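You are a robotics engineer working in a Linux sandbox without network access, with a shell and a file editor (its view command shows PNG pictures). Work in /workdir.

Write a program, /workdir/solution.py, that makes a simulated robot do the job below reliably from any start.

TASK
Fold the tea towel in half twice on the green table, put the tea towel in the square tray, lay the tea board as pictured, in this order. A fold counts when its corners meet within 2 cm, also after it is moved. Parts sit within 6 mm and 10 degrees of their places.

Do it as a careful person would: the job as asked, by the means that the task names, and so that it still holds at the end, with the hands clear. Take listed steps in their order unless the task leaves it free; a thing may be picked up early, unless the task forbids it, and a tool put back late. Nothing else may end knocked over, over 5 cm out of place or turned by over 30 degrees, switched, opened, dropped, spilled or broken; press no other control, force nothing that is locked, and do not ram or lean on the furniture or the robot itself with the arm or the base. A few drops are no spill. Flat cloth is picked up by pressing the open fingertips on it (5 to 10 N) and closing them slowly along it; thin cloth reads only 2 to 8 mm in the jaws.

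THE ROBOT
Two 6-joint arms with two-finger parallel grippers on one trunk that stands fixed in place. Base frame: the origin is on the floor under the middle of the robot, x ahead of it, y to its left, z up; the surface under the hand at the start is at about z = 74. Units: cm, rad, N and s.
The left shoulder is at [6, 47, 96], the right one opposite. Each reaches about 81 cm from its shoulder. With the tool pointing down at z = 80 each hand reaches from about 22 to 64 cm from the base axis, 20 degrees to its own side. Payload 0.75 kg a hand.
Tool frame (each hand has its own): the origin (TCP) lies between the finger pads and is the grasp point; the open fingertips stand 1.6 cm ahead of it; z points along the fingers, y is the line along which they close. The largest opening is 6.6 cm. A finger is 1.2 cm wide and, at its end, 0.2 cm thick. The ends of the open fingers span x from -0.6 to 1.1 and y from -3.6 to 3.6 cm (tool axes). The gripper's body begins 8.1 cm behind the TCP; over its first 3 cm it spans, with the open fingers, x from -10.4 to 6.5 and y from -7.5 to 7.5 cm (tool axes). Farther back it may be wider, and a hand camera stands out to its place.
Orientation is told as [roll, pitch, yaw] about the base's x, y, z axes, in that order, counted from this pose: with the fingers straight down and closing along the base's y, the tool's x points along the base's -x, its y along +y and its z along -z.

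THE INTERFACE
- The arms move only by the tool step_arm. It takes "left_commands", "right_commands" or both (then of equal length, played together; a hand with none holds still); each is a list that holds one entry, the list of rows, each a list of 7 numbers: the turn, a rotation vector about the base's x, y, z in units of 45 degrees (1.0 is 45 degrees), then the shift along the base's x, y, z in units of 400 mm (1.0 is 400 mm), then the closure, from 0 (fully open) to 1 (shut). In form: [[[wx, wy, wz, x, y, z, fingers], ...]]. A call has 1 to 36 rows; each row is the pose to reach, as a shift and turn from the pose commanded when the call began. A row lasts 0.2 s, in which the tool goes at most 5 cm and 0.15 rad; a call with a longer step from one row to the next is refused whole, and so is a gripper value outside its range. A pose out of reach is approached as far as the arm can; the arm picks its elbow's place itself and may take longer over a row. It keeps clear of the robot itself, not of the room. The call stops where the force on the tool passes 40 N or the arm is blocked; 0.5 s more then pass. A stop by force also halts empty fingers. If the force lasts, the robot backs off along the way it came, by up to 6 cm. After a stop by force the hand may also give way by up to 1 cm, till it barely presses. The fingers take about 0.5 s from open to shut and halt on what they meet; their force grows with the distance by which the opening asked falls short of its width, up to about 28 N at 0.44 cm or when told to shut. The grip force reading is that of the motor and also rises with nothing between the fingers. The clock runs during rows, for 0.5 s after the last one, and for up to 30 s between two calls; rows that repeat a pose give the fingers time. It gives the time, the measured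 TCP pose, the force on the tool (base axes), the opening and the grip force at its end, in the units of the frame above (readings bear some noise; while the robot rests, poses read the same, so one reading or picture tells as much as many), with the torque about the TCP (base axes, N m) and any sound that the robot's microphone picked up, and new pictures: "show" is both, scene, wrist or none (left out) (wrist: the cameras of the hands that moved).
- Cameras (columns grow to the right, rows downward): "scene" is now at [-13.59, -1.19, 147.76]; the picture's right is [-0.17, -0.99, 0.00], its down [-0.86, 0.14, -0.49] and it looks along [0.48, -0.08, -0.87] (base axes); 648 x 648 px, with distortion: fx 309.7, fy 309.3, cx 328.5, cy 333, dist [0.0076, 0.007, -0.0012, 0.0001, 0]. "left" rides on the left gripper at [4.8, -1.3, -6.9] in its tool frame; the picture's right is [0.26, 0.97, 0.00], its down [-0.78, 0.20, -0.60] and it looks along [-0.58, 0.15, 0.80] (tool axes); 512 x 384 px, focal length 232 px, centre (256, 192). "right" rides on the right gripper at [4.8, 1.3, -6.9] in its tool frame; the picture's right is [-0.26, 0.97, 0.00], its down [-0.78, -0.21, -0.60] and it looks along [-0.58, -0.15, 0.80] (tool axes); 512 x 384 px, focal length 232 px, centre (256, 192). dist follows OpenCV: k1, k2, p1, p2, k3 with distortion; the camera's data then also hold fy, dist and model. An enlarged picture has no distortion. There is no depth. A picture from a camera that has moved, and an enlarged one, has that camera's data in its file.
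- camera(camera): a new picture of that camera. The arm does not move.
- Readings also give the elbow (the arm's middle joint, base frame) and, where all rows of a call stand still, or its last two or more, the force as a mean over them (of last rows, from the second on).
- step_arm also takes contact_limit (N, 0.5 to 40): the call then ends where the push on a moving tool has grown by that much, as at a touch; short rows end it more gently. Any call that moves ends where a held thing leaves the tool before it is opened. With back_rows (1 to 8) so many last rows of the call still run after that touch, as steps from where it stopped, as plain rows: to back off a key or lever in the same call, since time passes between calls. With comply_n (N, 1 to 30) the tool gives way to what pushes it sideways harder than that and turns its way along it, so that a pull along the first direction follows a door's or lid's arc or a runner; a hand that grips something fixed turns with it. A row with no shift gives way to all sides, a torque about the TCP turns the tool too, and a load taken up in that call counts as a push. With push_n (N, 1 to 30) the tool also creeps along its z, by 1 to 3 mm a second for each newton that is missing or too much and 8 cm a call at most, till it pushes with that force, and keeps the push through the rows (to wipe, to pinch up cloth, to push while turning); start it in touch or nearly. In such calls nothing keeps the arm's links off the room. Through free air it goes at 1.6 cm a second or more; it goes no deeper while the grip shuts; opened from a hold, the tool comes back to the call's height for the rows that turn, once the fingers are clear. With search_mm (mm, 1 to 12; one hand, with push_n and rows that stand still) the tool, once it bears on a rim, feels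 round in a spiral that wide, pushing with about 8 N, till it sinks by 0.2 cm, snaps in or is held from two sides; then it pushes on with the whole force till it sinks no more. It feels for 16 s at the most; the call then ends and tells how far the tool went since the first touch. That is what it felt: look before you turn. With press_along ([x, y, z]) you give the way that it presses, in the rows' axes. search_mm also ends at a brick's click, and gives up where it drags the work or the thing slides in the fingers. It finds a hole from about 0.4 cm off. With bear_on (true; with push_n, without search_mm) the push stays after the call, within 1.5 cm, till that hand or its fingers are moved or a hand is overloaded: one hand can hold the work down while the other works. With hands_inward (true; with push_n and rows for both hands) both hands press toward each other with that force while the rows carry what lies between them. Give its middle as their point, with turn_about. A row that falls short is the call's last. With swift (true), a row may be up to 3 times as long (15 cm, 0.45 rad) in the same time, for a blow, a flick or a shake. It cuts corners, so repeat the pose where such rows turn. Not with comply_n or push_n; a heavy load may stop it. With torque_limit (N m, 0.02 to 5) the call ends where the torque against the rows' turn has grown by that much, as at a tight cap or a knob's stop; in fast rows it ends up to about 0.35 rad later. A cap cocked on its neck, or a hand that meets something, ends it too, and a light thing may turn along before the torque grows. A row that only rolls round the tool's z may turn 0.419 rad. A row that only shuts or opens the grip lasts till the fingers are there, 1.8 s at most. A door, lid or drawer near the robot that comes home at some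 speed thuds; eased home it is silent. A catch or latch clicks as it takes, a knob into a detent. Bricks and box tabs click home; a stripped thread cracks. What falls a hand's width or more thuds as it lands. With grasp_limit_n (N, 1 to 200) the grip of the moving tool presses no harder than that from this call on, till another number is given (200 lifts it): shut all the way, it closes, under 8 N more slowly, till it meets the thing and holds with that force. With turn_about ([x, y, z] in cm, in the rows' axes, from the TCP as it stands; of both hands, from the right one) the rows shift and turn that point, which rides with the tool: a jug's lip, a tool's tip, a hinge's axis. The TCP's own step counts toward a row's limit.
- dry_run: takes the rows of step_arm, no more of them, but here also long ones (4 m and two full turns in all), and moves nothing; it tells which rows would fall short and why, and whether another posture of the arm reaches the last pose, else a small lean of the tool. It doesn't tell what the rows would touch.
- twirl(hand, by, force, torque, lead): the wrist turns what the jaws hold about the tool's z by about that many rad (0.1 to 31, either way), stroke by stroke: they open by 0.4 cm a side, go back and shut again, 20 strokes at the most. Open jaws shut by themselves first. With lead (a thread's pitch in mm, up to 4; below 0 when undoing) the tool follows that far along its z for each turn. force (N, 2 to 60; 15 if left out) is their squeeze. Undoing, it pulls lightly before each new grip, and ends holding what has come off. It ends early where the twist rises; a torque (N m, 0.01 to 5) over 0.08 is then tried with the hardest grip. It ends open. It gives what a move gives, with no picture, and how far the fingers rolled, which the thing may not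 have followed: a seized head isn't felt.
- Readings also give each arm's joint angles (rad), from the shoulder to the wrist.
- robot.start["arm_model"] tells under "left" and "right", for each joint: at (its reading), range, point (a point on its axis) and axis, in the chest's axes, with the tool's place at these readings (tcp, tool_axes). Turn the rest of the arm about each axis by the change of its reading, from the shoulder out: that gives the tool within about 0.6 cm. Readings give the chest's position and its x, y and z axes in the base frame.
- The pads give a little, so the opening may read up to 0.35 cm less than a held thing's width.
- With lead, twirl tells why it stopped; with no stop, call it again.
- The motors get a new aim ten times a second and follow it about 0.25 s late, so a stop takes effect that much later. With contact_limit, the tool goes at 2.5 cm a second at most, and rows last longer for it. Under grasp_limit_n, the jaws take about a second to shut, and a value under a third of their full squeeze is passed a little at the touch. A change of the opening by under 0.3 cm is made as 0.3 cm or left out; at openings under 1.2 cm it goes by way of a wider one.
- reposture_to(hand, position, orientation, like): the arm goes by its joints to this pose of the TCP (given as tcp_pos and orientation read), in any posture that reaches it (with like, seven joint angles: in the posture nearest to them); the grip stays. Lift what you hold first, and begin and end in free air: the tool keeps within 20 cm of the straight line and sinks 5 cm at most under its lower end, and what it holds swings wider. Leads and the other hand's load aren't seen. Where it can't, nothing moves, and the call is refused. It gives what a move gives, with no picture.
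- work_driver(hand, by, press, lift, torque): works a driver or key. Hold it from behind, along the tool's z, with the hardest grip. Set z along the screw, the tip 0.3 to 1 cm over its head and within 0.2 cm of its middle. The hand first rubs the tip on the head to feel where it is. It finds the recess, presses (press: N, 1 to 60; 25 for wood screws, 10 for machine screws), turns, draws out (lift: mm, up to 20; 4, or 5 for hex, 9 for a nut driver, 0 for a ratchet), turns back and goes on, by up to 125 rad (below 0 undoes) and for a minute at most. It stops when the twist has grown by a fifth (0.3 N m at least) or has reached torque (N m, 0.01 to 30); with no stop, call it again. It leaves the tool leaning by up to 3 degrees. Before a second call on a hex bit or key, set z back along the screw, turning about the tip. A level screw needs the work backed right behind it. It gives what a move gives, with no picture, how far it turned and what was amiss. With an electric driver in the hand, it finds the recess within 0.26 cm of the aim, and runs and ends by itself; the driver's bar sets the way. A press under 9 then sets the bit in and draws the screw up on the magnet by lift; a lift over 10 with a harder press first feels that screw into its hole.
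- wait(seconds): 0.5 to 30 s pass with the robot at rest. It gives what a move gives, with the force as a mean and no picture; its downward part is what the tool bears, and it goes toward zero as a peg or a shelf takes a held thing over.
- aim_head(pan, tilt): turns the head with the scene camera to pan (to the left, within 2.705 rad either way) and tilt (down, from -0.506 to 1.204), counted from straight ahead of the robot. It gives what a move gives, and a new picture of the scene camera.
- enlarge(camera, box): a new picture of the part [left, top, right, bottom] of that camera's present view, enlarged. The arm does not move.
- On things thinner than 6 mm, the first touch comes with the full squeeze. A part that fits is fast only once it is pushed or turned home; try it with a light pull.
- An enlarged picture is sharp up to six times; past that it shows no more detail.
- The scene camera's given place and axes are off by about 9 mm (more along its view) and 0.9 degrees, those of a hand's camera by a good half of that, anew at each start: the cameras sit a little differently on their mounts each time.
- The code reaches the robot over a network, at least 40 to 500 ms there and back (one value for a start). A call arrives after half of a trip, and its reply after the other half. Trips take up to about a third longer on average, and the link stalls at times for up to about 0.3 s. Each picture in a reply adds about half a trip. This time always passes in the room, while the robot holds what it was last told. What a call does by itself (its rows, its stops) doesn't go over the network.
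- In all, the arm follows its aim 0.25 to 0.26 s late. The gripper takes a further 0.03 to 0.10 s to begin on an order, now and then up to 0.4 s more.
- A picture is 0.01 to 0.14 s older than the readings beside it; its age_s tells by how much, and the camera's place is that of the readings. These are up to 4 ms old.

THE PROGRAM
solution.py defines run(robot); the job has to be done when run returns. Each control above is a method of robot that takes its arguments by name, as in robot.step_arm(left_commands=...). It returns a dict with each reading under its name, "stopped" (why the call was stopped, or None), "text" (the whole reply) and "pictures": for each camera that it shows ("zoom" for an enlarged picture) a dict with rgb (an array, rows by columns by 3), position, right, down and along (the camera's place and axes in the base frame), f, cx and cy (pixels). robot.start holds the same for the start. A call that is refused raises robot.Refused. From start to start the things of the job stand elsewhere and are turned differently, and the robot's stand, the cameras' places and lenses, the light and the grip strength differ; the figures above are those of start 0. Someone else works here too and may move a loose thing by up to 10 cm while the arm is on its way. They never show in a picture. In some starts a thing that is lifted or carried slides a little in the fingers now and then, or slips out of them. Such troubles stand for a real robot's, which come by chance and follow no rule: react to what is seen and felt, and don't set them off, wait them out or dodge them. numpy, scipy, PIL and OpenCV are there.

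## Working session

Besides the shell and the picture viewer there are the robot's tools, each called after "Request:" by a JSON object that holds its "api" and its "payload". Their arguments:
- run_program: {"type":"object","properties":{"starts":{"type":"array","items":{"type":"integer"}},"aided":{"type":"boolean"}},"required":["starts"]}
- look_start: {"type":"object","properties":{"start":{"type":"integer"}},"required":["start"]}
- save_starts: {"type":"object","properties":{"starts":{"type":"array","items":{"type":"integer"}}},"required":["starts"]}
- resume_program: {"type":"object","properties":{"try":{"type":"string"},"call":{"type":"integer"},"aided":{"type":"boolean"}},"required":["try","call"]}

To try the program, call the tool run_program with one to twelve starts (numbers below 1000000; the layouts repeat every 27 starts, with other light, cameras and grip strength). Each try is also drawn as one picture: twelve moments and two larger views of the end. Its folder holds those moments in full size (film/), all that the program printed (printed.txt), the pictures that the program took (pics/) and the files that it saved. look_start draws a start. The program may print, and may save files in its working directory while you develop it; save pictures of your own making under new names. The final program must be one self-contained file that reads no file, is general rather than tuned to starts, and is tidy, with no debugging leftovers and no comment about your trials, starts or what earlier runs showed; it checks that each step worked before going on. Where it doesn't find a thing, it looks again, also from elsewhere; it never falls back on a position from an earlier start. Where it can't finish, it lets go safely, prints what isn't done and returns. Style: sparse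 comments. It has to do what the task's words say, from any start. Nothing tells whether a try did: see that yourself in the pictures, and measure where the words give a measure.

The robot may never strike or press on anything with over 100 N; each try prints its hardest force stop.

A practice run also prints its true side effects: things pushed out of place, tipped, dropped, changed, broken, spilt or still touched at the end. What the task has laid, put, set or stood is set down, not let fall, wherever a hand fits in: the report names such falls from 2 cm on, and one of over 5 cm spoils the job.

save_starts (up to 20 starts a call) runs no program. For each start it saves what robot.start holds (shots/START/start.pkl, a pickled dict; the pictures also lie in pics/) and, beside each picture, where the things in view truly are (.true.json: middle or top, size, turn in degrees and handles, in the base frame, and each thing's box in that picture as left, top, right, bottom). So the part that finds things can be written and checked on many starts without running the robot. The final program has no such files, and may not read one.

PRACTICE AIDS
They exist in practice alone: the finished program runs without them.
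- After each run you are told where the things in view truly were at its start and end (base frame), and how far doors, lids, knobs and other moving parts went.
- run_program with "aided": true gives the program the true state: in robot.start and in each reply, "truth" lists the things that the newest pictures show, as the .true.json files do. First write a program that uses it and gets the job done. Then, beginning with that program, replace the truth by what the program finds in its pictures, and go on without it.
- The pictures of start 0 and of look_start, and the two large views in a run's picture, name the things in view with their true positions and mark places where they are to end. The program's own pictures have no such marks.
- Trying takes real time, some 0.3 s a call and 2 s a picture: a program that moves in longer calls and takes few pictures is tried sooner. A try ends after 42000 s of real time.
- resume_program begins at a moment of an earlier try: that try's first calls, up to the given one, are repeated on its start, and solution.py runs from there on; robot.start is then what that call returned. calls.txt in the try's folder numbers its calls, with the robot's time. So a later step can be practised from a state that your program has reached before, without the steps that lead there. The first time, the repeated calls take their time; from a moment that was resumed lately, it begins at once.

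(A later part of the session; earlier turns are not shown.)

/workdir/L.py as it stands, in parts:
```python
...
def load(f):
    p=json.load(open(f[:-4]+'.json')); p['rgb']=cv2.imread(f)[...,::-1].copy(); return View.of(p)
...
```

```bash
cd /workdir; cat exp/e18.py | head -150; cat exp/r19.py; cat build.sh
```

```text
import os
def rel(rig,out=AHEAD,order=None):
    c=towel_truth(rig); d=c[:,:2]-c[:,:2].mean(0); o=dict(zip('TABU',order))
    return ' '.join(f'{n}({d[o[n]]@out:.1f},{d[o[n]]@left_of(out):.1f},z{c[o[n],2]-TABLE:.1f})' for n in 'ATUB')+' top %.1f'%(rig.robot.truth['tea towel']['top_z']-TABLE)
def layers(c0,far):
    d=c0[:,:2]-c0[:,:2].mean(0); s=1 if far=='right' else -1
    return [int(np.argmax(d@(s*np.array(w)))) for w in ([1,1],[-1,1],[-1,-1],[1,-1])]
def strip_rel(rig,o):
    c=towel_truth(rig); return f'T-A {np.round(c[o[0]]-c[o[1]],1)[:2]} U-B {np.round(c[o[3]]-c[o[2]],1)[:2]}'
def absl(rig,o):
    c=towel_truth(rig)[o]-[0,0,TABLE]; return ' '.join(f'{n}({p[0]:.1f},{p[1]:.1f},z{p[2]:.1f})' for n,p in zip('ATUB',c[[1,0,3,2]]))
def say2(*a): print(*a); log('>>>',*a)
class Enough(Exception): pass
def start_number(): return int(os.getcwd().split('start')[-1].split('/')[0].split('_')[0]) if 'start' in os.getcwd() else 0
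def instrument(robot,rig,scene,F,limit=1e9,cycles=9,shots=True):
    prep=F.prepare; S=dict(k=0,phase=0,last=0,cycle=0,spin=0.)
    def prepare(area=False):
        cl=prep(area); S['k']+=1; save_state(rig,scene,f"st{robot.n+1:03d}",place=F.place,o=S.get('o'))
        log('   area %.2f'%(cl.area/TOWEL**2))
        return cl
    F.prepare=prepare
    def hook(name,f):
        g=getattr(F,name); setattr(F,name,lambda *a,**k:f(g,*a,**k))
    def carrying(g,c): r=g(c); S['spin']=r[2][1]; log('   carrying %.1f'%r[0],round(r[1].pitch,2),round(r[1].yaw,2),np.array(r[2][1:])); return r
    hook('plan_carrying',carrying)
    def turnplan(g,c):
        r=g(c)
        if S['phase']==2: log('   turning %.1f'%r[0],np.round(c,1).tolist())
        return r
    hook('plan_turning',turnplan)
    def halving(g,c,far): r=g(c,far); S.setdefault('fars',{})[far]=r[0]; S['far']=min(S['fars'],key=S['fars'].get); log('   halving',far,r[0],r[2]); return r
    hook('plan_halving',halving)
    def slide(g,gr,s): log('   slide',[(h,x.xy,round(x.pitch,2),np.atleast_2d(s[h])[-1]) for h,x in gr.items()]); return g(gr,s)
    hook('slide',slide)
    def passes(g,*a):
        if robot.t>limit: raise Enough()
        return g(*a)
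    hook('plan_spreading',passes)
    def spread(g):
        S['cycle']+=1
        if S['cycle']>cycles: raise Enough()
        k=S['k']; r=g(); say2('flat after',S['k']-k-1,'t',robot.t); return r
    hook('spread',spread)
    def shot(tag,wrists=''):
        if not shots: return
        hands=HANDS if S['phase']==2 else ['left']; tag=tag if S['phase']==2 else 't'+tag
        tp=[rig.position(h)+TIP*rig.axes(h)[:,2] for h in hands]; m=np.mean(tp,0); snap(rig,m[:2],tag,15,max(TABLE,m[2]-6))
        log('   @',tag,'jaws',*[rig.opening(h) for h in hands],'tips',*[np.round(p-[0,0,TABLE],1) for p in tp],absl(rig,S['o']))
        for h in hands:
            if h[0] in wrists: p=F.tips(h); snap(rig,p[:2],tag+h[0].upper(),6.5,p[2]+1.0,h)
    def phase(n):
        def f(g,*a,**k):
            S['phase']=S['last']=n
            if n==1: S['c0']=towel_truth(rig); S['fars']={}; log('   before',mism(rig))
            try: return g(*a,**k)
            finally:
                S['phase']=0
                if n==1: S['o']=layers(S['c0'],S['far']); log('LAYERS',S['o'])
        return f
    hook('fold_once',phase(1)); hook('fold_again',phase(2)); hook('to_tray',phase(3))
    def stage(g,cl):
        r=g(cl); o=S['o']
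        try: fl=cl.flaws(TOWEL/2,TOWEL/2); fl=f'{np.round(fl[0],1)} {fl[1]:.1f} {fl[2]:.1f} ev {cl.evenness():.2f} corners {np.round(cl.corners,1).tolist()}'
        except Trouble: fl='-'
        log('   @ stage',r,absl(rig,o),fl); m=mism(rig)
        say2(('','fold1','fold2','tray')[S['last']],'stage',r,*((m[1],strip_rel(rig,o)) if m[2]>20 else (m[-1],rel(rig,heading(S['spin']) if S['last']==3 else AHEAD,o))))
        return r
    hook('stage',stage)
    def clamp(g,*a):
        r=g(*a); say2('jaws',[rig.opening(h) for h in a[0]]) if not r else log('   jaws',[rig.opening(h) for h in a[0]]); shot('took','l'); return r
    hook('clamp',clamp)
    def enter(g,*a): r=g(*a); shot('in','lr'); return r
    hook('enter',enter)
    def follow(g,steps,**k):
        r=g(steps,**k)
        if S['phase']==2 and k.get('rows')==3: shot('rise','lr')
        if S['phase']==2 and k.get('rows')==4 or S['phase']==3 and k.get('speed')==1.8: shot('land')
        return r
    hook('follow',follow)
    def pressed(g,grips,push):
        r=g(grips,push)
        if S['phase']>=2: log('      press',*[np.round(F.tips(h)-at(x.xy,x.floor),2) for h,x in grips.items()])
        if S['phase']==3 and 'left' in grips and shots: p=F.tips('left'); snap(rig,p[:2],'toutL',6.5,p[2]+1.0,'left')
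        return r
    hook('press',pressed)
    def turning(g,grips,starts,corners):
        r=g(grips,starts,corners)
        if S['phase']==2 and rig.closure['left']==1: log('   @ aim',np.round(corners,2).tolist(),'starts',starts,'end',[np.round(p+TIP*a[:,2],2) for p,a in r[-1].values()])
        return r
    hook('turning',turning)
    return S
def watch_board():
    trace(Porter,'take','carry','set_aside','search','inspect','set_down','travel','make_way')
    for name in ('observe','in_hand'):
        def w(f,name=name):
            def g(self,hand,a,*b):
                r=f(self,hand,a,*b); kind=a if b else a.kind; exp=b[0] if b else a.foot; got=r if b else (r.foot if r else None)
                t=true_of(self.rig,self.scene,kind,exp)
                log(f'   #{self.rig.robot.n} {name} {kind.name} exp',exp,'seen-exp',None if got is None else got-exp,'true-exp',t and t[0]-exp,'tilt',t and t[1],'' if b or not r else f'proof {r.proof:.2f}','open',self.rig.opening(hand))
                return r
            return g
        setattr(Porter,name,w(getattr(Porter,name)))
def whole(robot,limit,cycles,shots=True):
    robot,rig,scene=begin(robot); watch_folder(); watch_board(); trace(Folder,'smooth','comb','swivel','retrieve','rub','square_up')
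    P=Porter(rig,scene); F=Folder(rig,scene,P); log('zone',F.place); instrument(robot,rig,scene,F,limit,cycles,shots)
    for step in (F.fold_and_stow,P.lay_board):
        try: step()
        except Enough: say2('enough'); rig.park()
        except Trouble as e: say2('trouble',e); give_up(rig)
        except Exception: log(traceback.format_exc()); print('crash'); give_up(rig)
    final_report(rig,scene)
STARTS=[34,37,38,40,42,43,45,46,47,49,31,66]
def run(robot):
    k=STARTS.index(start_number())
    V.update(lateral=0.4*(k%2),square=k//2%2,narrow=(4.9,4.5,4.9)[k%3],depth=(2.0,2.0,1.6)[k%3]); log(V)
    whole(robot,360,1)
#!/bin/bash
# build.sh            -> final; build.sh exp/eN.py -> with dev hooks
cd /workdir
if [ -z "$1" ]; then cat src/*.py > solution.py; else cat src/*.py exp/dev.py "$@" > solution.py; fi
python3 -c "import ast;ast.parse(open('solution.py').read())"
```

```bash
cd /workdir; cat exp/dev.py; cat L.py; grep -n "in_hand\|observe" runs/078_start45/log.txt | head -40; ls runs/078_start45 runs/078_start45/pics | head -40
```

```text
import pickle, time, sys
np.set_printoptions(linewidth=200,suppress=True,precision=2)
_log=open('log.txt','w'); _t0=time.time()
def log(*a): print(*a,file=_log,flush=True)
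class Spy:
    def __init__(s,robot): s._r=robot; s.start=robot.start; s.Refused=robot.Refused; s.n=0; s.truth={}; s.t=0; s._note(robot.start)
    def _note(s,r):
        s.t=r.get('time_s',s.t)
        if r.get('truth'):
            s.things=r['truth']; s.truth.update({t['name']:t for t in r['truth']})
    def __getattr__(s,k):
        f=getattr(s._r,k)
        def g(**kw):
            r=f(**kw); s.n+=1; s._note(r)
            if r.get('stopped'): log('   [call',s.n,'stopped]',r['stopped'][:90])
            return r
        return g
def say(rig,h,tag=''):
    l=rig.reading; p,R=rig.pose(h)
    log(f'#{rig.robot.n} t={rig.robot.t} rt={time.time()-_t0:.0f}',tag,h,p,lean_and_yaw(h,p,R),'F',l[h+'_ft_force'],'open',l[h+'_opening'],l[h+'_grip_force'])
_adj=adjust
def adjust(rig,s,b):
    b,m=_adj(rig,s,b); log('adjust',b,[c[0][0] for c in s],m); return b,m
def dump_cal(rig,board,**kw):
    pickle.dump(dict(errors=rig.errors,head=rig.head_errors,board=board,mount=rig.mount,lens=rig.lens['scene'].__dict__,**kw),open('calib.pkl','wb'))
import functools, traceback
def trace(cls,*names):
    for name in names:
        def wrapit(f,name=name):
            @functools.wraps(f)
            def g(self,*a,**k):
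                def sh(x):
                    if isinstance(x,Thing): return f'{x.kind.name}{x.foot}y{x.yaw:.2f}p{x.proof:.2f}'
                    if isinstance(x,Kind): return x.name
                    if isinstance(x,Cloth): return ''
                    if isinstance(x,Plan): return f'<{x.hand} c{x.cost:.1f} l{np.degrees(x.lean):.0f} {np.degrees(x.taking):.0f}>{np.degrees(x.setting):.0f}>'
                    if isinstance(x,np.ndarray): return str(x) if x.size<9 else '.'
                    if isinstance(x,(tuple,list)): return '('+','.join(map(sh,x))+')'
                    if callable(x): return 'f'
                    if isinstance(x,float): return f'{x:.2f}'
                    return str(x)[:60]
                rb=self.rig.robot; pre=' '.join(map(sh,a)); n0=rb.n
                r=f(self,*a,**k)
                log(f'#{n0}-{rb.n} t={rb.t} rt={time.time()-_t0:.0f} {name} {pre} -> {sh(r)}')
                return r
            return g
        setattr(cls,name,wrapit(getattr(cls,name)))
def begin(robot):
    robot=Spy(robot); rig=Rig(robot); rig.park(); rig.aim_head(-0.08,0.87); pano=rig.raw_panorama(); board=calibrate(rig,pano)
    scene=Scene(rig,board,rig.calibrated('scene',pano)); dump_cal(rig,board,pano=pano.__dict__)
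    log('scene',board,scene.tray,[(t.kind.name,t.foot[:2],round(t.proof,2)) for t in scene.loose])
    b=robot.truth.get('bamboo tea board'); robot.gauge=np.array(b['centre'][:2])-board[:2] if b else np.zeros(2); log('gauge',robot.gauge)
    return robot,rig,scene
KN={'cup stand':'cup stand','cup':'celadon cup','pot':'small clay pot','infuser':'steel infuser','lid':'clay lid'}
def true_of(rig,scene,kind,foot):
    T=[t for t in getattr(rig.robot,'things',[]) if t['name']==KN[kind.name]]
    if not T: return None
    t=min(T,key=lambda t:norm(np.array(t['centre'][:2])-foot[:2]))
    return np.r_[np.array(t['centre'][:2])-rig.robot.gauge,t['foot_top_z'][0]],t.get('tilt')
def watch_porter():
    trace(Porter,'approach','take','carry','lay','set_aside','search')
    for name in ('observe','in_hand'):
        def w(f,name=name):
            def g(self,hand,a,*b):
                r=f(self,hand,a,*b); kind=a if b else a.kind; exp=b[0] if b else a.foot; got=r if b else (r.foot if r else None)
                t=true_of(self.rig,self.scene,kind,exp)
                log(f'   #{self.rig.robot.n} {name} {kind.name} exp',exp,'seen-exp',None if got is None else got-exp,'true-exp',t and t[0]-exp,'tilt',t and t[1],'' if b or not r else f'proof {r.proof:.2f} yaw {r.yaw:.2f}','open',self.rig.opening(hand))
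                return r
            return g
        setattr(Porter,name,w(getattr(Porter,name)))
    def wg(f):
        def g(self,hand,position=None,axes=None,opening=None,**k):
            r=f(self,hand,position,axes,opening,**k)
            if position is not None: log('      go',position,'err',self.position(hand)-position)
            return r
        return g
    Rig.go=wg(Rig.go)
def final_report(rig,scene):
    rig.park(); rig.look('scene',at(scene.board,TABLE),22); T=rig.robot.things
    b=[t for t in T if 'tea board' in t['name']][0]; B=np.array([*b['centre'][:2],np.radians(b['yaw'])])
    for t in T:
        if t['name'] in KN.values():
            p=(np.array(t['centre'][:2])-B[:2])@rz(B[2])[:2,:2]; R=np.vstack([POT_RING,STAND_RINGS]); d=(p-R)[np.argmin(norm(p-R))]
            log('FINAL',t['name'],d,'off %.2f'%norm(d),t['foot_top_z'],'tilt',t['tilt'],'yaw',t['yaw']-b['yaw'] if 'pot' in t['name'] else '')
def save_state(rig,scene,name='state',**kw):
    d=dict(rig={k:v for k,v in rig.__dict__.items() if k not in("robot","reading","lens","move")},lens={k:dict(rgb=v.rgb,f=v.f,centre=v.centre,position=v.position,axes=v.axes) for k,v in rig.lens.items()},
      scene={k:v for k,v in scene.__dict__.items() if k not in('rig','view','loose','laid')},loose=[(KINDS.index(t.kind),t.foot,t.yaw,t.proof) for t in scene.loose],laid=[(KINDS.index(t.kind),t.foot,t.yaw,t.proof) for t in scene.laid],gauge=rig.robot.gauge,n=rig.robot.n,**kw)
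    rig.reading=rig.robot.wait(seconds=0.5); d['n']=rig.robot.n
    pickle.dump(d,open(name+'.pkl','wb')); log('STATE',name,'call',rig.robot.n,'t',rig.robot.t)
def load_state(robot,path):
    d=pickle.load(open(path,'rb')); robot=Spy(robot); robot.n=d['n']; robot.gauge=d['gauge']
    rig=Rig.__new__(Rig); rig.__dict__.update(d['rig']); rig.robot=robot; rig.reading=robot.start; rig.lens={k:View(**v) for k,v in d['lens'].items()}
    scene=Scene.__new__(Scene); scene.__dict__.update(d['scene']); scene.rig=rig
    scene.loose,scene.laid=[[Thing(KINDS[k],f,y,p) for k,f,y,p in d[n]] for n in('loose','laid')]
    return robot,rig,scene
def towel_truth(rig):
    t=rig.robot.truth['tea towel']; return np.array(t['own_corners'])-at(rig.robot.gauge,0.)
def snap(rig,c,tag='',margin=21,z=TABLE,cam='scene'):
    v=rig.look(cam,at(c,z),margin); t=rig.robot.truth.get('tea towel',{})
    cv2.imwrite(f's{rig.robot.n:03d}_{tag}.png',v.rgb[...,::-1]); pickle.dump(dict(f=v.f,centre=v.centre,position=v.position,axes=v.axes,green=v.green,corners=towel_truth(rig)),open(f's{rig.robot.n:03d}_{tag}.pkl','wb'))
    log(f'#{rig.robot.n} t={rig.robot.t} rt={time.time()-_t0:.0f} SNAP {tag}',np.round(towel_truth(rig),1).tolist(),'open',t.get('lies_open'),'top',t.get('top_z'),'jaws',[rig.opening(h) for h in HANDS]); return v
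import glob,json,pickle,os
exec(''.join(open(f).read() for f in sorted(glob.glob('/workdir/src/*.py'))))
np.set_printoptions(linewidth=200,suppress=True,precision=2)
def load(f):
    p=json.load(open(f[:-4]+'.json')); p['rgb']=cv2.imread(f)[...,::-1].copy(); return View.of(p)
def save(f,rgb): cv2.imwrite(f,np.ascontiguousarray(rgb[...,::-1]))
def asview(d): return View(d['rgb'],d['f'],d['centre'],d['position'],d['axes'])
def rig_of(d):
    c=pickle.load(open(d+'/calib.pkl','rb')); r=Rig.__new__(Rig); r.errors=c['errors']; r.head_errors=c['head']; r.mount=c['mount']; r.green={k:load(d+f'/pics/000_{k}.png').table_colour() for k in ('scene','left','right')}; return r,c
def snapview(f):
    d=pickle.load(open(f[:-4]+'.pkl','rb')); v=View(cv2.imread(f)[...,::-1].copy(),d['f'],d['centre'],d['position'],d['axes'],d['green']); v.corners=d['corners']; return v
def top(v,c,half=19,step=.04,z=TABLE+.1,marks=()):
    g=Grid(np.array(c[:2])-half,np.array(c[:2])+half-step/2,step); im=np.ascontiguousarray(g.rectify(v,v.rgb,z))
    for k,p in enumerate(marks):
        i,j=g.index(p); cv2.circle(im,(int(j),int(i)),4,(255,0,0),1)
    return np.ascontiguousarray(im[::-1,::-1])
10:   #26 observe infuser exp [ 46.88 -22.16  74.  ] seen-exp [0.04 0.04 0.  ] true-exp [0.04 0.05 0.  ] tilt 0 proof 0.82 open 6.6
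14:   #36 observe infuser exp [ 61.6 -40.8  74. ] seen-exp [-0.4  0.   0. ] true-exp [-0.38  0.09  0.  ] tilt 0 proof 0.79 open 6.6
17:   #42 observe lid exp [ 56.76 -25.96  74.  ] seen-exp [-0.12  0.12  0.  ] true-exp [-0.24  0.15  0.  ] tilt 0 proof 1.00 open 3.72
21:   #52 observe lid exp [ 61.2 -48.   74. ] seen-exp [0.24 0.08 0.  ] true-exp [0.22 0.19 0.  ] tilt 0 proof 0.96 open 3.77
24:   #58 observe cup stand exp [37.72 -2.76 74.  ] seen-exp [-0.08  0.04  0.  ] true-exp [-0.1   0.05  0.  ] tilt 0 proof 0.99 open 6.6
28:   #68 observe cup stand exp [28.8 18.8 74. ] seen-exp [ 0.28 -0.04  0.  ] true-exp [ 0.22 -0.21  0.  ] tilt 0 proof 0.91 open 6.6
80:   #175 observe cup stand exp [29.16 18.68 74.  ] seen-exp [-0.24 -0.12  0.  ] true-exp [-0.14 -0.09  0.  ] tilt 0 proof 0.98 open 6.34
85:   #187 observe cup stand exp [25.56  9.2  74.  ] seen-exp [-0.04  0.04  0.  ] true-exp [-0.14 -0.01  0.  ] tilt 0 proof 0.94 open 6.6
88:   #193 in_hand cup stand exp [ 38.24 -42.    77.99] seen-exp [-0.44  0.44  0.  ] true-exp [-0.12  0.09 -0.49] tilt 1  open 5.49
90:   #199 observe cup stand exp [ 38.74 -41.97  75.6 ] seen-exp [ 0.2  -0.12  0.  ] true-exp [ 0.28 -0.14  0.  ] tilt 0 proof 0.97 open 6.6
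92:   #205 observe cup stand exp [31.24 26.96 74.  ] seen-exp [-0.24 -0.16  0.  ] true-exp [-0.22 -0.07  0.  ] tilt 0 proof 0.90 open 6.6
96:   #215 observe cup stand exp [ 30.4 -15.2  74. ] seen-exp [0.16 0.08 0.  ] true-exp [0.02 0.09 0.  ] tilt 0 proof 0.92 open 6.6
98:   #218 observe cup stand exp [ 30.56 -15.12  74.  ] seen-exp [-0.12 -0.04  0.  ] true-exp [-0.14  0.01  0.  ] tilt 0 proof 0.97 open 6.6
101:   #224 in_hand cup stand exp [ 31.86 -36.56  77.99] seen-exp [0.   0.12 0.  ] true-exp [-0.04  0.05  0.01] tilt 0  open 5.61
103:   #229 observe cup stand exp [ 32.33 -36.42  75.6 ] seen-exp [-0.04  0.04  0.  ] true-exp [-0.    0.01  0.  ] tilt 0 proof 0.89 open 6.6
105:   #235 observe cup stand exp [65.36 30.68 74.  ] seen-exp [-0.52  0.12  0.  ] true-exp [-0.24  0.01  0.  ] tilt 0 proof 0.71 open 6.6
109:   #247 observe cup stand exp [ 30.4 -15.2  74. ] seen-exp [ 0.52 -0.6   0.  ] true-exp [ 0.42 -0.61  0.  ] tilt 0 proof 0.88 open 6.6
111:   #250 observe cup stand exp [ 30.92 -15.8   74.  ] seen-exp [-0.04  0.08  0.  ] true-exp [-0.1  -0.01  0.  ] tilt 0 proof 0.99 open 6.6
114:   #257 in_hand cup stand exp [ 30.69 -45.93  78.07] seen-exp [-0.08  0.04  0.  ] true-exp [-0.07  0.02 -0.07] tilt 0  open 5.59
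116:   #263 observe cup stand exp [ 31.25 -45.96  75.6 ] seen-exp [-0.08  0.    0.  ] true-exp [-0.12 -0.05  0.  ] tilt 0 proof 0.87 open 6.6
118:   #269 observe cup exp [32.88 12.   74.  ] seen-exp [-0.04  0.08  0.  ] true-exp [-0.16 -0.01  0.  ] tilt 0 proof 0.84 open 6.6
121:   #277 in_hand cup exp [ 38.52 -42.1   78.83] seen-exp [-0.16  0.    0.  ] true-exp [-0.1  -0.01 -0.03] tilt 0  open 5.08
123:   #282 observe cup exp [ 38.94 -42.09  76.4 ] seen-exp [0.04 0.16 0.  ] true-exp [0.08 0.08 0.  ] tilt 0 proof 0.94 open 6.58
125:   #288 observe cup exp [40.64 22.4  74.  ] seen-exp [-0.24  0.12  0.  ] true-exp [-0.12 -0.01  0.  ] tilt 0 proof 0.78 open 6.6
129:   #298 observe cup exp [28.8  8.8 74. ] seen-exp [0.08 0.08 0.  ] true-exp [ 0.02 -0.01  0.  ] tilt 0 proof 0.85 open 6.58
131:   #301 observe cup exp [28.88  8.88 74.  ] seen-exp [0.04 0.04 0.  ] true-exp [-0.06 -0.09  0.  ] tilt 0 proof 0.83 open 6.58
134:   #308 in_hand cup exp [ 31.77 -36.31  79.14] seen-exp [0.36 0.44 0.  ] true-exp [-0.04  0.    0.36] tilt 1  open 4.86
136:   #313 observe cup exp [ 32.29 -36.38  76.4 ] seen-exp [0.04 0.04 0.  ] true-exp [-0.16 -0.13 -0.3 ] tilt 9 proof 0.69 open 6.56
138:   #319 observe cup exp [42.64 30.72 74.  ] seen-exp [-0.28  0.08  0.  ] true-exp [-0.12 -0.03  0.  ] tilt 0 proof 0.80 open 6.58
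142:   #329 observe cup exp [28.8  8.8 74. ] seen-exp [0.04 0.04 0.  ] true-exp [ 0.02 -0.01  0.  ] tilt 0 proof 0.90 open 6.56
144:   #332 observe cup exp [28.84  8.84 74.  ] seen-exp [0.04 0.   0.  ] true-exp [-0.02 -0.05  0.  ] tilt 0 proof 0.83 open 6.56
147:   #340 in_hand cup exp [ 30.61 -45.72  79.13] seen-exp [ 0.12 -0.44  0.  ] true-exp [-0.09  0.1   0.37] tilt 0  open 4.88
149:   #346 observe cup exp [ 31.17 -45.96  76.4 ] seen-exp [-0.16  0.    0.  ] true-exp [-0.14  0.15 -0.3 ] tilt 10 proof 0.69 open 6.58
151:   #352 observe pot exp [ 71.72 -44.08  74.  ] seen-exp [0. 0. 0.] true-exp [-0.1   0.07  0.  ] tilt 0 proof 0.85 open 0.53
154:   #360 in_hand pot exp [ 49.83 -44.1   76.92] seen-exp [-0.2  -0.04  0.  ] true-exp [-0.11  0.09 -0.32] tilt 1  open 2.91
156:   #366 observe pot exp [ 50.47 -43.3   75.6 ] seen-exp [0.04 0.2  0.  ] true-exp [ 0.06 -0.01  0.  ] tilt 0 proof 1.00 open 0.58
158:   #374 observe infuser exp [ 61.2 -40.8  74. ] seen-exp [-0.08  0.04  0.  ] true-exp [0.02 0.09 0.  ] tilt 0 proof 0.86 open 6.6
161:   #380 in_hand infuser exp [ 50.76 -42.86  84.24] seen-exp [0.08 0.08 0.  ] true-exp [ 0.16  0.05 -0.04] tilt 0  open 4.39
162:   #388 in_hand infuser exp [ 50.46 -43.01  82.29] seen-exp [0.04 0.   0.  ] true-exp [0.07 0.   0.01] tilt 0  open 4.39
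163:   #396 in_hand infuser exp [ 50.44 -43.14  82.  ] seen-exp [0.04 0.   0.  ] true-exp [-0.02  0.03 -0.  ] tilt 1  open 4.39
runs/078_start45:
calib.pkl
calls.txt
film
film.png
log.txt
pics
printed.txt
s073.pkl
s073.png
s086.pkl
s086.png
s111.pkl
s111.png
s124.pkl
s124.png
s137.pkl
s137.png
s150.pkl
s150.png
s167.pkl
s167.png
solution.py
st074.pkl
st087.pkl
st112.pkl
st125.pkl
st138.pkl
st151.pkl
st168.pkl

runs/078_start45/pics:
000_left.json
000_left.png
000_right.json
000_right.png
000_scene.json
000_scene.png
002_scene.json
002_scene.png
```

```bash
cd /workdir; sed -n '305,315p' runs/078_start45/calls.txt | cut -c1-200; ls runs/078_start45/pics | sed -n '100,130p' | tr '\n' ' '; cat runs/078_start45/pics/308_zoom.json; grep -c "observe\|in_hand" runs/078_start*/log.txt; cat shots/0/pics/000_scene.true.json | python3 -c "
import json,sys
d=json.load(sys.stdin)
for t in (d if isinstance(d,list) else d['things']):
    if 'cup' in t['name'] and 'stand' not in t['name'] or 'pot' in t['name']: print(t)"
```

```text
305 493.9 s step_arm
306 495.6 s step_arm
307 500.8 s step_arm
308 500.9 s enlarge
309 502.1 s step_arm
310 503.1 s step_arm
311 504.1 s step_arm
312 506.6 s step_arm
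313 506.7 s enlarge
314 509.8 s step_arm
315 509.9 s enlarge
163_zoom.png 164_zoom.json 164_zoom.png 165_zoom.json 165_zoom.png 177_zoom.json 177_zoom.png 178_zoom.json 178_zoom.png 179_zoom.json 179_zoom.png 180_zoom.json 180_zoom.png 196_zoom.json 196_zoom.png 197_zoom.json 197_zoom.png 198_zoom.json 198_zoom.png 199_zoom.json 199_zoom.png 204_zoom.json 204_zoom.png 205_zoom.json 205_zoom.png 206_zoom.json 206_zoom.png 208_zoom.json 208_zoom.png 217_zoom.json 217_zoom.png runs/078_start31/log.txt:99
runs/078_start34/log.txt:52
runs/078_start37/log.txt:45
runs/078_start38/log.txt:48
runs/078_start40/log.txt:60
runs/078_start42/log.txt:46
runs/078_start43/log.txt:51
runs/078_start45/log.txt:44
runs/078_start46/log.txt:83
runs/078_start47/log.txt:63
runs/078_start49/log.txt:44
runs/078_start66/log.txt:49
{'name': 'celadon cup', 'centre': [38.9, 29.9, 76.0], 'size': [5.4, 5.3, 4.0], 'yaw': -96.0, 'tilt': 0, 'foot_top_z': [74.0, 78.0], 'box': [180, 304, 203, 325]}
{'name': 'celadon cup', 'centre': [40.8, 17.5, 76.0], 'size': [5.4, 5.3, 4.0], 'yaw': 118.0, 'tilt': 0, 'foot_top_z': [74.0, 78.0], 'box': [226, 293, 247, 314]}
{'name': 'celadon cup', 'centre': [39.6, -19.7, 76.0], 'size': [5.4, 5.3, 4.0], 'yaw': 100.0, 'tilt': 0, 'foot_top_z': [74.0, 78.0], 'box': [360, 280, 380, 301]}
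{'name': 'small clay pot', 'centre': [76.0, -44.0, 76.8], 'size': [12.8, 6.8, 5.6], 'yaw': -60.0, 'tilt': 0, 'foot_top_z': [74.0, 79.6], 'box': [404, 186, 430, 211]}cat: runs/078_start45/pics/308_zoom.json: No such file or directory
```

```bash
cd /workdir; ls runs/078_start45/pics | grep png | tr '\n' ' ' | cut -c1-900; echo; grep -c enlarge runs/078_start45/calls.txt; grep -n "enlarge\|camera" runs/078_start45/calls.txt | head -30 | cut -d' ' -f1 | tr '\n' ' '; cat runs/078_start45/pics/217_zoom.json; sed -n 1,12p runs/078_start45/calls.txt
```

```text
000_left.png 000_right.png 000_scene.png 002_scene.png 003_zoom.png 004_zoom.png 005_zoom.png 008_zoom.png 009_zoom.png 012_zoom.png 013_zoom.png 016_zoom.png 017_zoom.png 019_zoom.png 020_zoom.png 023_zoom.png 024_zoom.png 027_zoom.png 028_zoom.png 029_zoom.png 032_zoom.png 044_zoom.png 047_zoom.png 048_zoom.png 049_zoom.png 052_zoom.png 064_zoom.png 067_zoom.png 068_zoom.png 069_zoom.png 072_zoom.png 084_zoom.png 087_zoom.png 088_zoom.png 089_zoom.png 090_zoom.png 102_zoom.png 103_zoom.png 104_zoom.png 105_zoom.png 133_zoom.png 134_zoom.png 135_zoom.png 136_zoom.png 148_zoom.png 149_zoom.png 150_zoom.png 151_zoom.png 162_zoom.png 163_zoom.png 164_zoom.png 165_zoom.png 177_zoom.png 178_zoom.png 179_zoom.png 180_zoom.png 196_zoom.png 197_zoom.png 198_zoom.png 199_zoom.png 204_zoom.png 205_zoom.png 206_zoom.png 208_zoom.png 217_zoom.png 218_zoom.png 219_zoom.png 221_zoom.png 228_zoom.png 

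129
3:3 4:4 5:5 7:7 8:8 10:10 11:11 13:13 14:14 16:16 17:17 19:19 20:20 22:22 23:23 24:24 26:26 36:36 38:38 39:39 40:40 42:42 52:52 54:54 55:55 56:56 58:58 68:68 70:70 71:71 {"position": [-12.19, -0.69, 149.25], "right": [-0.0807, -0.9967, 0.0], "down": [-0.7617, 0.0617, -0.645], "along": [0.6429, -0.0521, -0.7642], "f": 1075.0, "cx": -176.6, "cy": 311.7, "age_s": 0.129}1 2.6 s step_arm
2 3.9 s aim_head
3 4.1 s enlarge
4 4.2 s enlarge
5 4.4 s enlarge
6 9.2 s step_arm
7 9.3 s enlarge
8 10.1 s enlarge
9 15.8 s step_arm
10 15.9 s enlarge
11 16.8 s enlarge
12 20.9 s step_arm
```

```bash
cd /workdir; for s in 46 47; do echo == $s; grep -n "pot" runs/078_start$s/log.txt | grep -v "^.*scene" | head -14 | cut -c1-190; done; for s in 31 66 40 34; do echo == $s; grep -n "pot" runs/078_start$s/log.txt | grep -v "scene" | head -9 | cut -c1-190; done
```

```text
== 46
292:   #634 observe pot exp [ 79.88 -44.68  74.  ] seen-exp [-0.04  0.04  0.  ] true-exp [-0.02  0.08  0.  ] tilt 0 proof 0.75 open 0.51
293:#632-641 t=951.9 rt=3917 take pot[ 79.88 -44.68  74.  ]y4.71p1.00 <right c5.6 l50 90>90> -> False
294:#632-641 t=951.9 rt=3917 carry pot[ 79.88 -44.68  74.  ]y4.71p1.00 pot[ 55.2 -25.6  74. ]y10.30p0.00 <right c5.6 l50 90>90> -> False
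295:   #647 observe pot exp [ 79.8  -44.56  74.  ] seen-exp [0.2 0.  0. ] true-exp [-0.04  0.06  0.  ] tilt 0 proof 1.00 open 0.7
296:#645-654 t=971.5 rt=3993 take pot[ 79.8  -44.56  74.  ]y4.75p1.00 <right c5.7 l55 80>80> -> False
297:#645-654 t=971.5 rt=3993 carry pot[ 79.8  -44.56  74.  ]y4.75p1.00 pot[ 55.2 -25.6  74. ]y10.33p0.00 <right c5.7 l55 80>80> -> False
298:   #660 observe pot exp [ 80.36 -44.48  74.  ] seen-exp [ 0.32 -0.04  0.  ] true-exp [0.   0.08 0.  ] tilt 0 proof 1.00 open 0.7
299:#658-666 t=990.4 rt=4050 take pot[ 80.36 -44.48  74.  ]y4.69p1.00 <right c7.5 l55 90>90> -> False
300:#658-666 t=990.4 rt=4050 carry pot[ 80.36 -44.48  74.  ]y4.69p1.00 pot[ 55.2 -25.6  74. ]y6.44p0.00 <right c7.5 l55 90>90> -> False
301:   #672 observe pot exp [ 80.2  -44.44  74.  ] seen-exp [0.04 0.04 0.  ] true-exp [-0.04  0.04  0.  ] tilt 0 proof 0.99 open 0.59
302:#670-678 t=1009.0 rt=4107 take pot[ 80.2  -44.44  74.  ]y4.66p1.00 <right c6.7 l60 110>110> -> False
303:#670-678 t=1009.0 rt=4107 carry pot[ 80.2  -44.44  74.  ]y4.66p1.00 pot[ 55.2 -25.6  74. ]y6.06p0.00 <right c6.7 l60 110>110> -> False
311:#682-695 t=1030.6 rt=4176 make_way pot[ 81.12 -44.36  74.  ]y4.73p1.00 -> True
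319:#699-711 t=1050.5 rt=4239 make_way pot[ 81.12 -44.36  74.  ]y4.73p1.00 -> True
== 47
229:   #472 observe pot exp [ 77.88 -39.76  74.  ] seen-exp [0.   0.08 0.  ] true-exp [ 0.24 -0.02  0.  ] tilt 0 proof 1.00 open 0.76
230:#470-478 t=861.7 rt=3479 take pot[ 77.88 -39.76  74.  ]y6.04p1.00 <right c4.8 l45 20>20> -> False
231:#470-478 t=861.7 rt=3479 carry pot[ 77.88 -39.76  74.  ]y6.04p1.00 pot[ 57.92 -38.58  75.6 ]y4.71p0.00 <right c4.8 l45 20>20> -> False
232:   #484 observe pot exp [ 77.92 -39.8   74.  ] seen-exp [0.16 0.04 0.  ] true-exp [0.2  0.02 0.  ] tilt 0 proof 0.90 open 1.06
233:#482-490 t=883.7 rt=3552 take pot[ 77.92 -39.8   74.  ]y6.02p1.00 <right c4.9 l50 30>30> -> False
234:#482-490 t=883.7 rt=3552 carry pot[ 77.92 -39.8   74.  ]y6.02p1.00 pot[ 57.92 -38.58  75.6 ]y4.71p0.00 <right c4.9 l50 30>30> -> False
235:   #496 observe pot exp [ 78.36 -39.76  74.  ] seen-exp [0.28 0.2  0.  ] true-exp [ 0.16 -0.02  0.  ] tilt 0 proof 0.96 open 0.53
236:#494-502 t=905.5 rt=3631 take pot[ 78.36 -39.76  74.  ]y6.06p1.00 <right c5.8 l55 40>40> -> False
237:#494-502 t=905.5 rt=3631 carry pot[ 78.36 -39.76  74.  ]y6.06p1.00 pot[ 53.2 -20.8  74. ]y7.45p0.00 <right c5.8 l55 40>40> -> False
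238:   #508 observe pot exp [ 78.76 -39.6   74.  ] seen-exp [0.08 0.04 0.  ] true-exp [0.26 0.02 0.  ] tilt 0 proof 1.00 open 0.86
239:#506-514 t=926.7 rt=3695 take pot[ 78.76 -39.6   74.  ]y6.14p1.00 <right c6.6 l50 20>20> -> False
240:#506-514 t=926.7 rt=3695 carry pot[ 78.76 -39.6   74.  ]y6.14p1.00 pot[ 57.92 -38.58  75.6 ]y4.71p0.00 <right c6.6 l50 20>20> -> False
241:   #520 observe pot exp [ 79.04 -39.6   74.  ] seen-exp [-0.04  0.04  0.  ] true-exp [0.18 0.02 0.  ] tilt 0 proof 0.93 open 0.56
242:#518-525 t=949.1 rt=3763 take pot[ 79.04 -39.6   74.  ]y0.00p1.00 <right c7.0 l45 10>10> -> True
== 31
329:   #736 observe pot exp [ 72.4  -31.32  74.  ] seen-exp [-0.04  0.04  0.  ] true-exp [-0.17  0.2   0.  ] tilt 0 proof 0.92 open 0.68
330:#734-741 t=1231.5 rt=4266 take pot[ 72.4  -31.32  74.  ]y2.41p1.00 <right c3.6 l38 240>240> -> True
331:#741-742 t=1237.3 rt=4283 travel right pot (([ 72.18 -31.34  81.6 ],.,None),([ 71.64 -34.11  81.6 ],.,None),([ 70.01 -36.02  81.6 ],.,None),([ 67.56 -36.4   82.41],.,None),([ 65.08 -36.3
332:#734-743 t=1240.1 rt=4290 carry pot[ 72.4  -31.32  74.  ]y2.41p1.00 pot[ 31.93 -20.61  75.6 ]y1.60p0.00 <right c3.6 l38 240>240> -> False
333:   #749 observe pot exp [ 69.08 -36.36  74.  ] seen-exp [-0.12  0.04  0.  ] true-exp [-0.15  0.24  0.  ] tilt 0 proof 0.90 open 0.56
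334:#747-753 t=1260.1 rt=4365 take pot[ 69.08 -36.36  74.  ]y1.95p1.00 <right c2.2 l20 260>260> -> True
335:#753-754 t=1265.3 rt=4391 travel right pot (([ 68.86 -36.34  81.74],.,None),([ 66.26 -36.42  84.24],.,None),([ 63.8  -36.41  84.62],.,None),([ 61.36 -36.41  84.62],.,None),([ 58.91 -36.4
336:   #755 in_hand pot exp [ 31.76 -21.    77.54] seen-exp [-0.68  0.2   0.  ] true-exp [-0.23  0.38 -0.64] tilt 2  open 2.82
338:   #761 in_hand pot exp [ 32.06 -20.19  78.62] seen-exp [-0.16 -0.08  0.  ] true-exp [ 0.36 -0.04 -0.62] tilt 2  open 3.04
== 66
213:   #425 observe pot exp [ 77.6  -43.04  74.  ] seen-exp [-0.04  0.    0.  ] true-exp [-0.2  -0.33  0.  ] tilt 0 proof 0.97 open 0.58
214:#423-431 t=684.8 rt=2532 take pot[ 77.6  -43.04  74.  ]y3.72p1.00 <right c4.7 l45 160>160> -> False
215:#423-431 t=684.8 rt=2532 carry pot[ 77.6  -43.04  74.  ]y3.72p1.00 pot[ 53.9  -38.28  75.6 ]y4.67p0.00 <right c4.7 l45 160>160> -> False
216:   #437 observe pot exp [ 77.6  -42.96  74.  ] seen-exp [-0.04  0.04  0.  ] true-exp [-0.2  -0.31  0.  ] tilt 0 proof 0.92 open 0.6
217:#435-442 t=705.4 rt=2581 take pot[ 77.6  -42.96  74.  ]y3.70p1.00 <right c4.9 l38 150>150> -> True
218:#442-443 t=709.3 rt=2592 travel right pot (([ 77.38 -42.93  81.6 ],.,None),([ 75.91 -45.06  81.6 ],.,None),([ 73.71 -46.53  81.6 ],.,None),([ 71.46 -46.37  81.6 ],.,None),([ 69.21 -45.47
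219:   #444 in_hand pot exp [ 53.58 -38.66  77.04] seen-exp [-0.32 -0.24  0.  ] true-exp [-0.17 -0.11 -0.54] tilt 3  open 2.87
220:#443-449 t=715.0 rt=2610 set_down right pot[ 53.9  -38.28  75.6 ]y4.67p0.00 . [4.04 0.   5.03] -> True
221:   #451 observe pot exp [ 53.9  -38.28  75.6 ] seen-exp [0.24 0.32 0.  ] true-exp [ 0.21  0.2  -0.3 ] tilt 4 proof 0.72 open 0.58
== 40
221:   #474 observe pot exp [ 70.4  -42.48  74.  ] seen-exp [-0.04  0.    0.  ] true-exp [-0.14  0.25  0.  ] tilt 0 proof 0.83 open 0.59
222:#472-478 t=814.1 rt=3811 take pot[ 70.4  -42.48  74.  ]y2.84p1.00 <right c2.8 l20 180>180> -> True
223:#478-479 t=821.3 rt=3837 travel right pot (([ 70.26 -42.45  81.62],.,None),([ 69.17 -43.77  81.62],.,None),([ 68.07 -44.16  81.62],.,None),([ 66.96 -44.3   81.62],.,None),([ 65.85 -44.1 
224:   #480 in_hand pot exp [ 50.7  -30.37  77.71] seen-exp [ 0.04 -0.12  0.  ] true-exp [ 0.06 -0.16 -0.21] tilt 2  open 1.59
225:#479-484 t=826.3 rt=3862 set_down right pot[ 51.   -30.06  75.6 ]y4.90p0.00 . [ 1.96 -0.    5.42] -> True
226:   #486 observe pot exp [ 51.   -30.06  75.6 ] seen-exp [0.04 0.12 0.  ] true-exp [0.06 0.03 0.  ] tilt 0 proof 0.90 open 0.65
227:#472-488 t=838.6 rt=3923 carry pot[ 70.4  -42.48  74.  ]y2.84p1.00 pot[ 51.   -30.06  75.6 ]y4.90p0.00 <right c2.8 l20 180>180> -> True
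286:FINAL small clay pot [ 0.15 -0.17] off 0.23 [75.6, 81.2] tilt 0 yaw 0.0
== 34
206:   #421 observe pot exp [ 74.6  -36.36  74.  ] seen-exp [0.08 0.04 0.  ] true-exp [-0.27 -0.18  0.  ] tilt 0 proof 0.92 open 0.6
207:#419-426 t=640.3 rt=2307 take pot[ 74.6  -36.36  74.  ]y3.30p1.00 <right c3.7 l38 180>180> -> True
208:#426-427 t=644.8 rt=2317 travel right pot (([ 74.5  -36.35  82.6 ],.,None),([ 71.92 -35.21  82.6 ],.,None),([ 69.61 -34.62  82.6 ],.,None),([ 67.3  -34.15  84.6 ],.,None),([ 65.   -34.01
209:#427-430 t=648.0 rt=2323 set_down right pot[ 57.2 -24.   74. ]y4.35p0.00 . [4.07 0.   4.9 ] -> True
210:   #432 observe pot exp [ 57.2 -24.   74. ] seen-exp [0.08 0.   0.  ] true-exp [ 0.03 -0.34  0.  ] tilt 0 proof 1.00 open 0.62
211:#419-434 t=654.8 rt=2337 carry pot[ 74.6  -36.36  74.  ]y3.30p1.00 pot[ 57.2 -24.   74. ]y4.35p0.00 <right c3.7 l38 180>180> -> True
212:   #436 observe pot exp [ 57.28 -24.    74.  ] seen-exp [0. 0. 0.] true-exp [-0.05 -0.34  0.  ] tilt 0 proof 0.93 open 0.64
213:#434-440 t=667.8 rt=2361 take pot[ 57.28 -24.    74.  ]y4.36p1.00 <right c0.4 l0 70>70> -> True
214:#440-441 t=672.7 rt=2374 travel right pot (([ 57.28 -24.    81.6 ],.,None),([ 56.34 -24.22  81.6 ],.,None),([ 55.23 -23.98  81.6 ],.,None),([ 54.07 -23.44  82.1 ],.,None),([ 52.89 -22.99
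```

```bash
cd /workdir; grep -ln "wall" exp/*.py runs/*/solution.py 2>/dev/null | head; ls runs | cut -c1-3 | uniq | head -20 | tr '\n' ' '; grep -n -i "wall" -A3 runs/01*/log.txt | head -40 | cut -c1-220
```

```text
exp/e7.py
runs/012_start10/solution.py
002 004 005 006 007 008 009 010 011 012 013 014 015 016 017 018 019 020 021 022 runs/012_start10/log.txt:18:#44 t=84.1 rt=161 wall0 hover [ 60.75 -44.68  85.26] right [ 60.05 -44.84  84.81] [ 0.38 -0.04 -0.14] F [-12.7, 0.5, 0.8] open 2.05 0.1
runs/012_start10/log.txt-19-#46 t=87.2 rt=166 at [ 61.04 -42.46  79.69] right [ 61.02 -42.31  79.64] [ 0.38 -0.05 -0.13] F [-5.9, -0.1, 1.5] open 2.05 0.0
runs/012_start10/log.txt-20-before {'centre': [61.0, -44.6, 76.8], 'yaw': -53.0, 'tilt': 0, 'foot_top_z': [74.0, 79.6]}
runs/012_start10/log.txt-21-#48 t=89.2 rt=170 shut right [ 61.04 -42.25  79.44] [ 0.38 -0.05 -0.13] F [3.0, -1.5, 3.4] open 0.26 32.5
--
runs/012_start10/log.txt:29:#66 t=117.4 rt=225 wall0.6 hover [ 57.52 -42.8   84.27] right [ 57.23 -42.86  84.46] [ 0.03 -0.7  -0.57] F [1.3, 0.6, 0.8] open 2.01 0.1
runs/012_start10/log.txt-30-#68 t=120.5 rt=230 at [ 61.37 -42.52  79.68] right [ 61.54 -42.51  80.01] [ 0.05 -0.7  -0.54] F [-9.1, -0.6, 5.4] open 2.01 0.1
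runs/012_start10/log.txt-31-before {'centre': [60.8, -44.5, 76.8], 'yaw': -57.0, 'tilt': 0, 'foot_top_z': [74.0, 79.6]}
runs/012_start10/log.txt-32-#70 t=122.5 rt=234 shut right [ 61.62 -42.49  79.92] [ 0.05 -0.7  -0.55] F [-4.9, 0.6, 3.9] open 0.43 32.7
```

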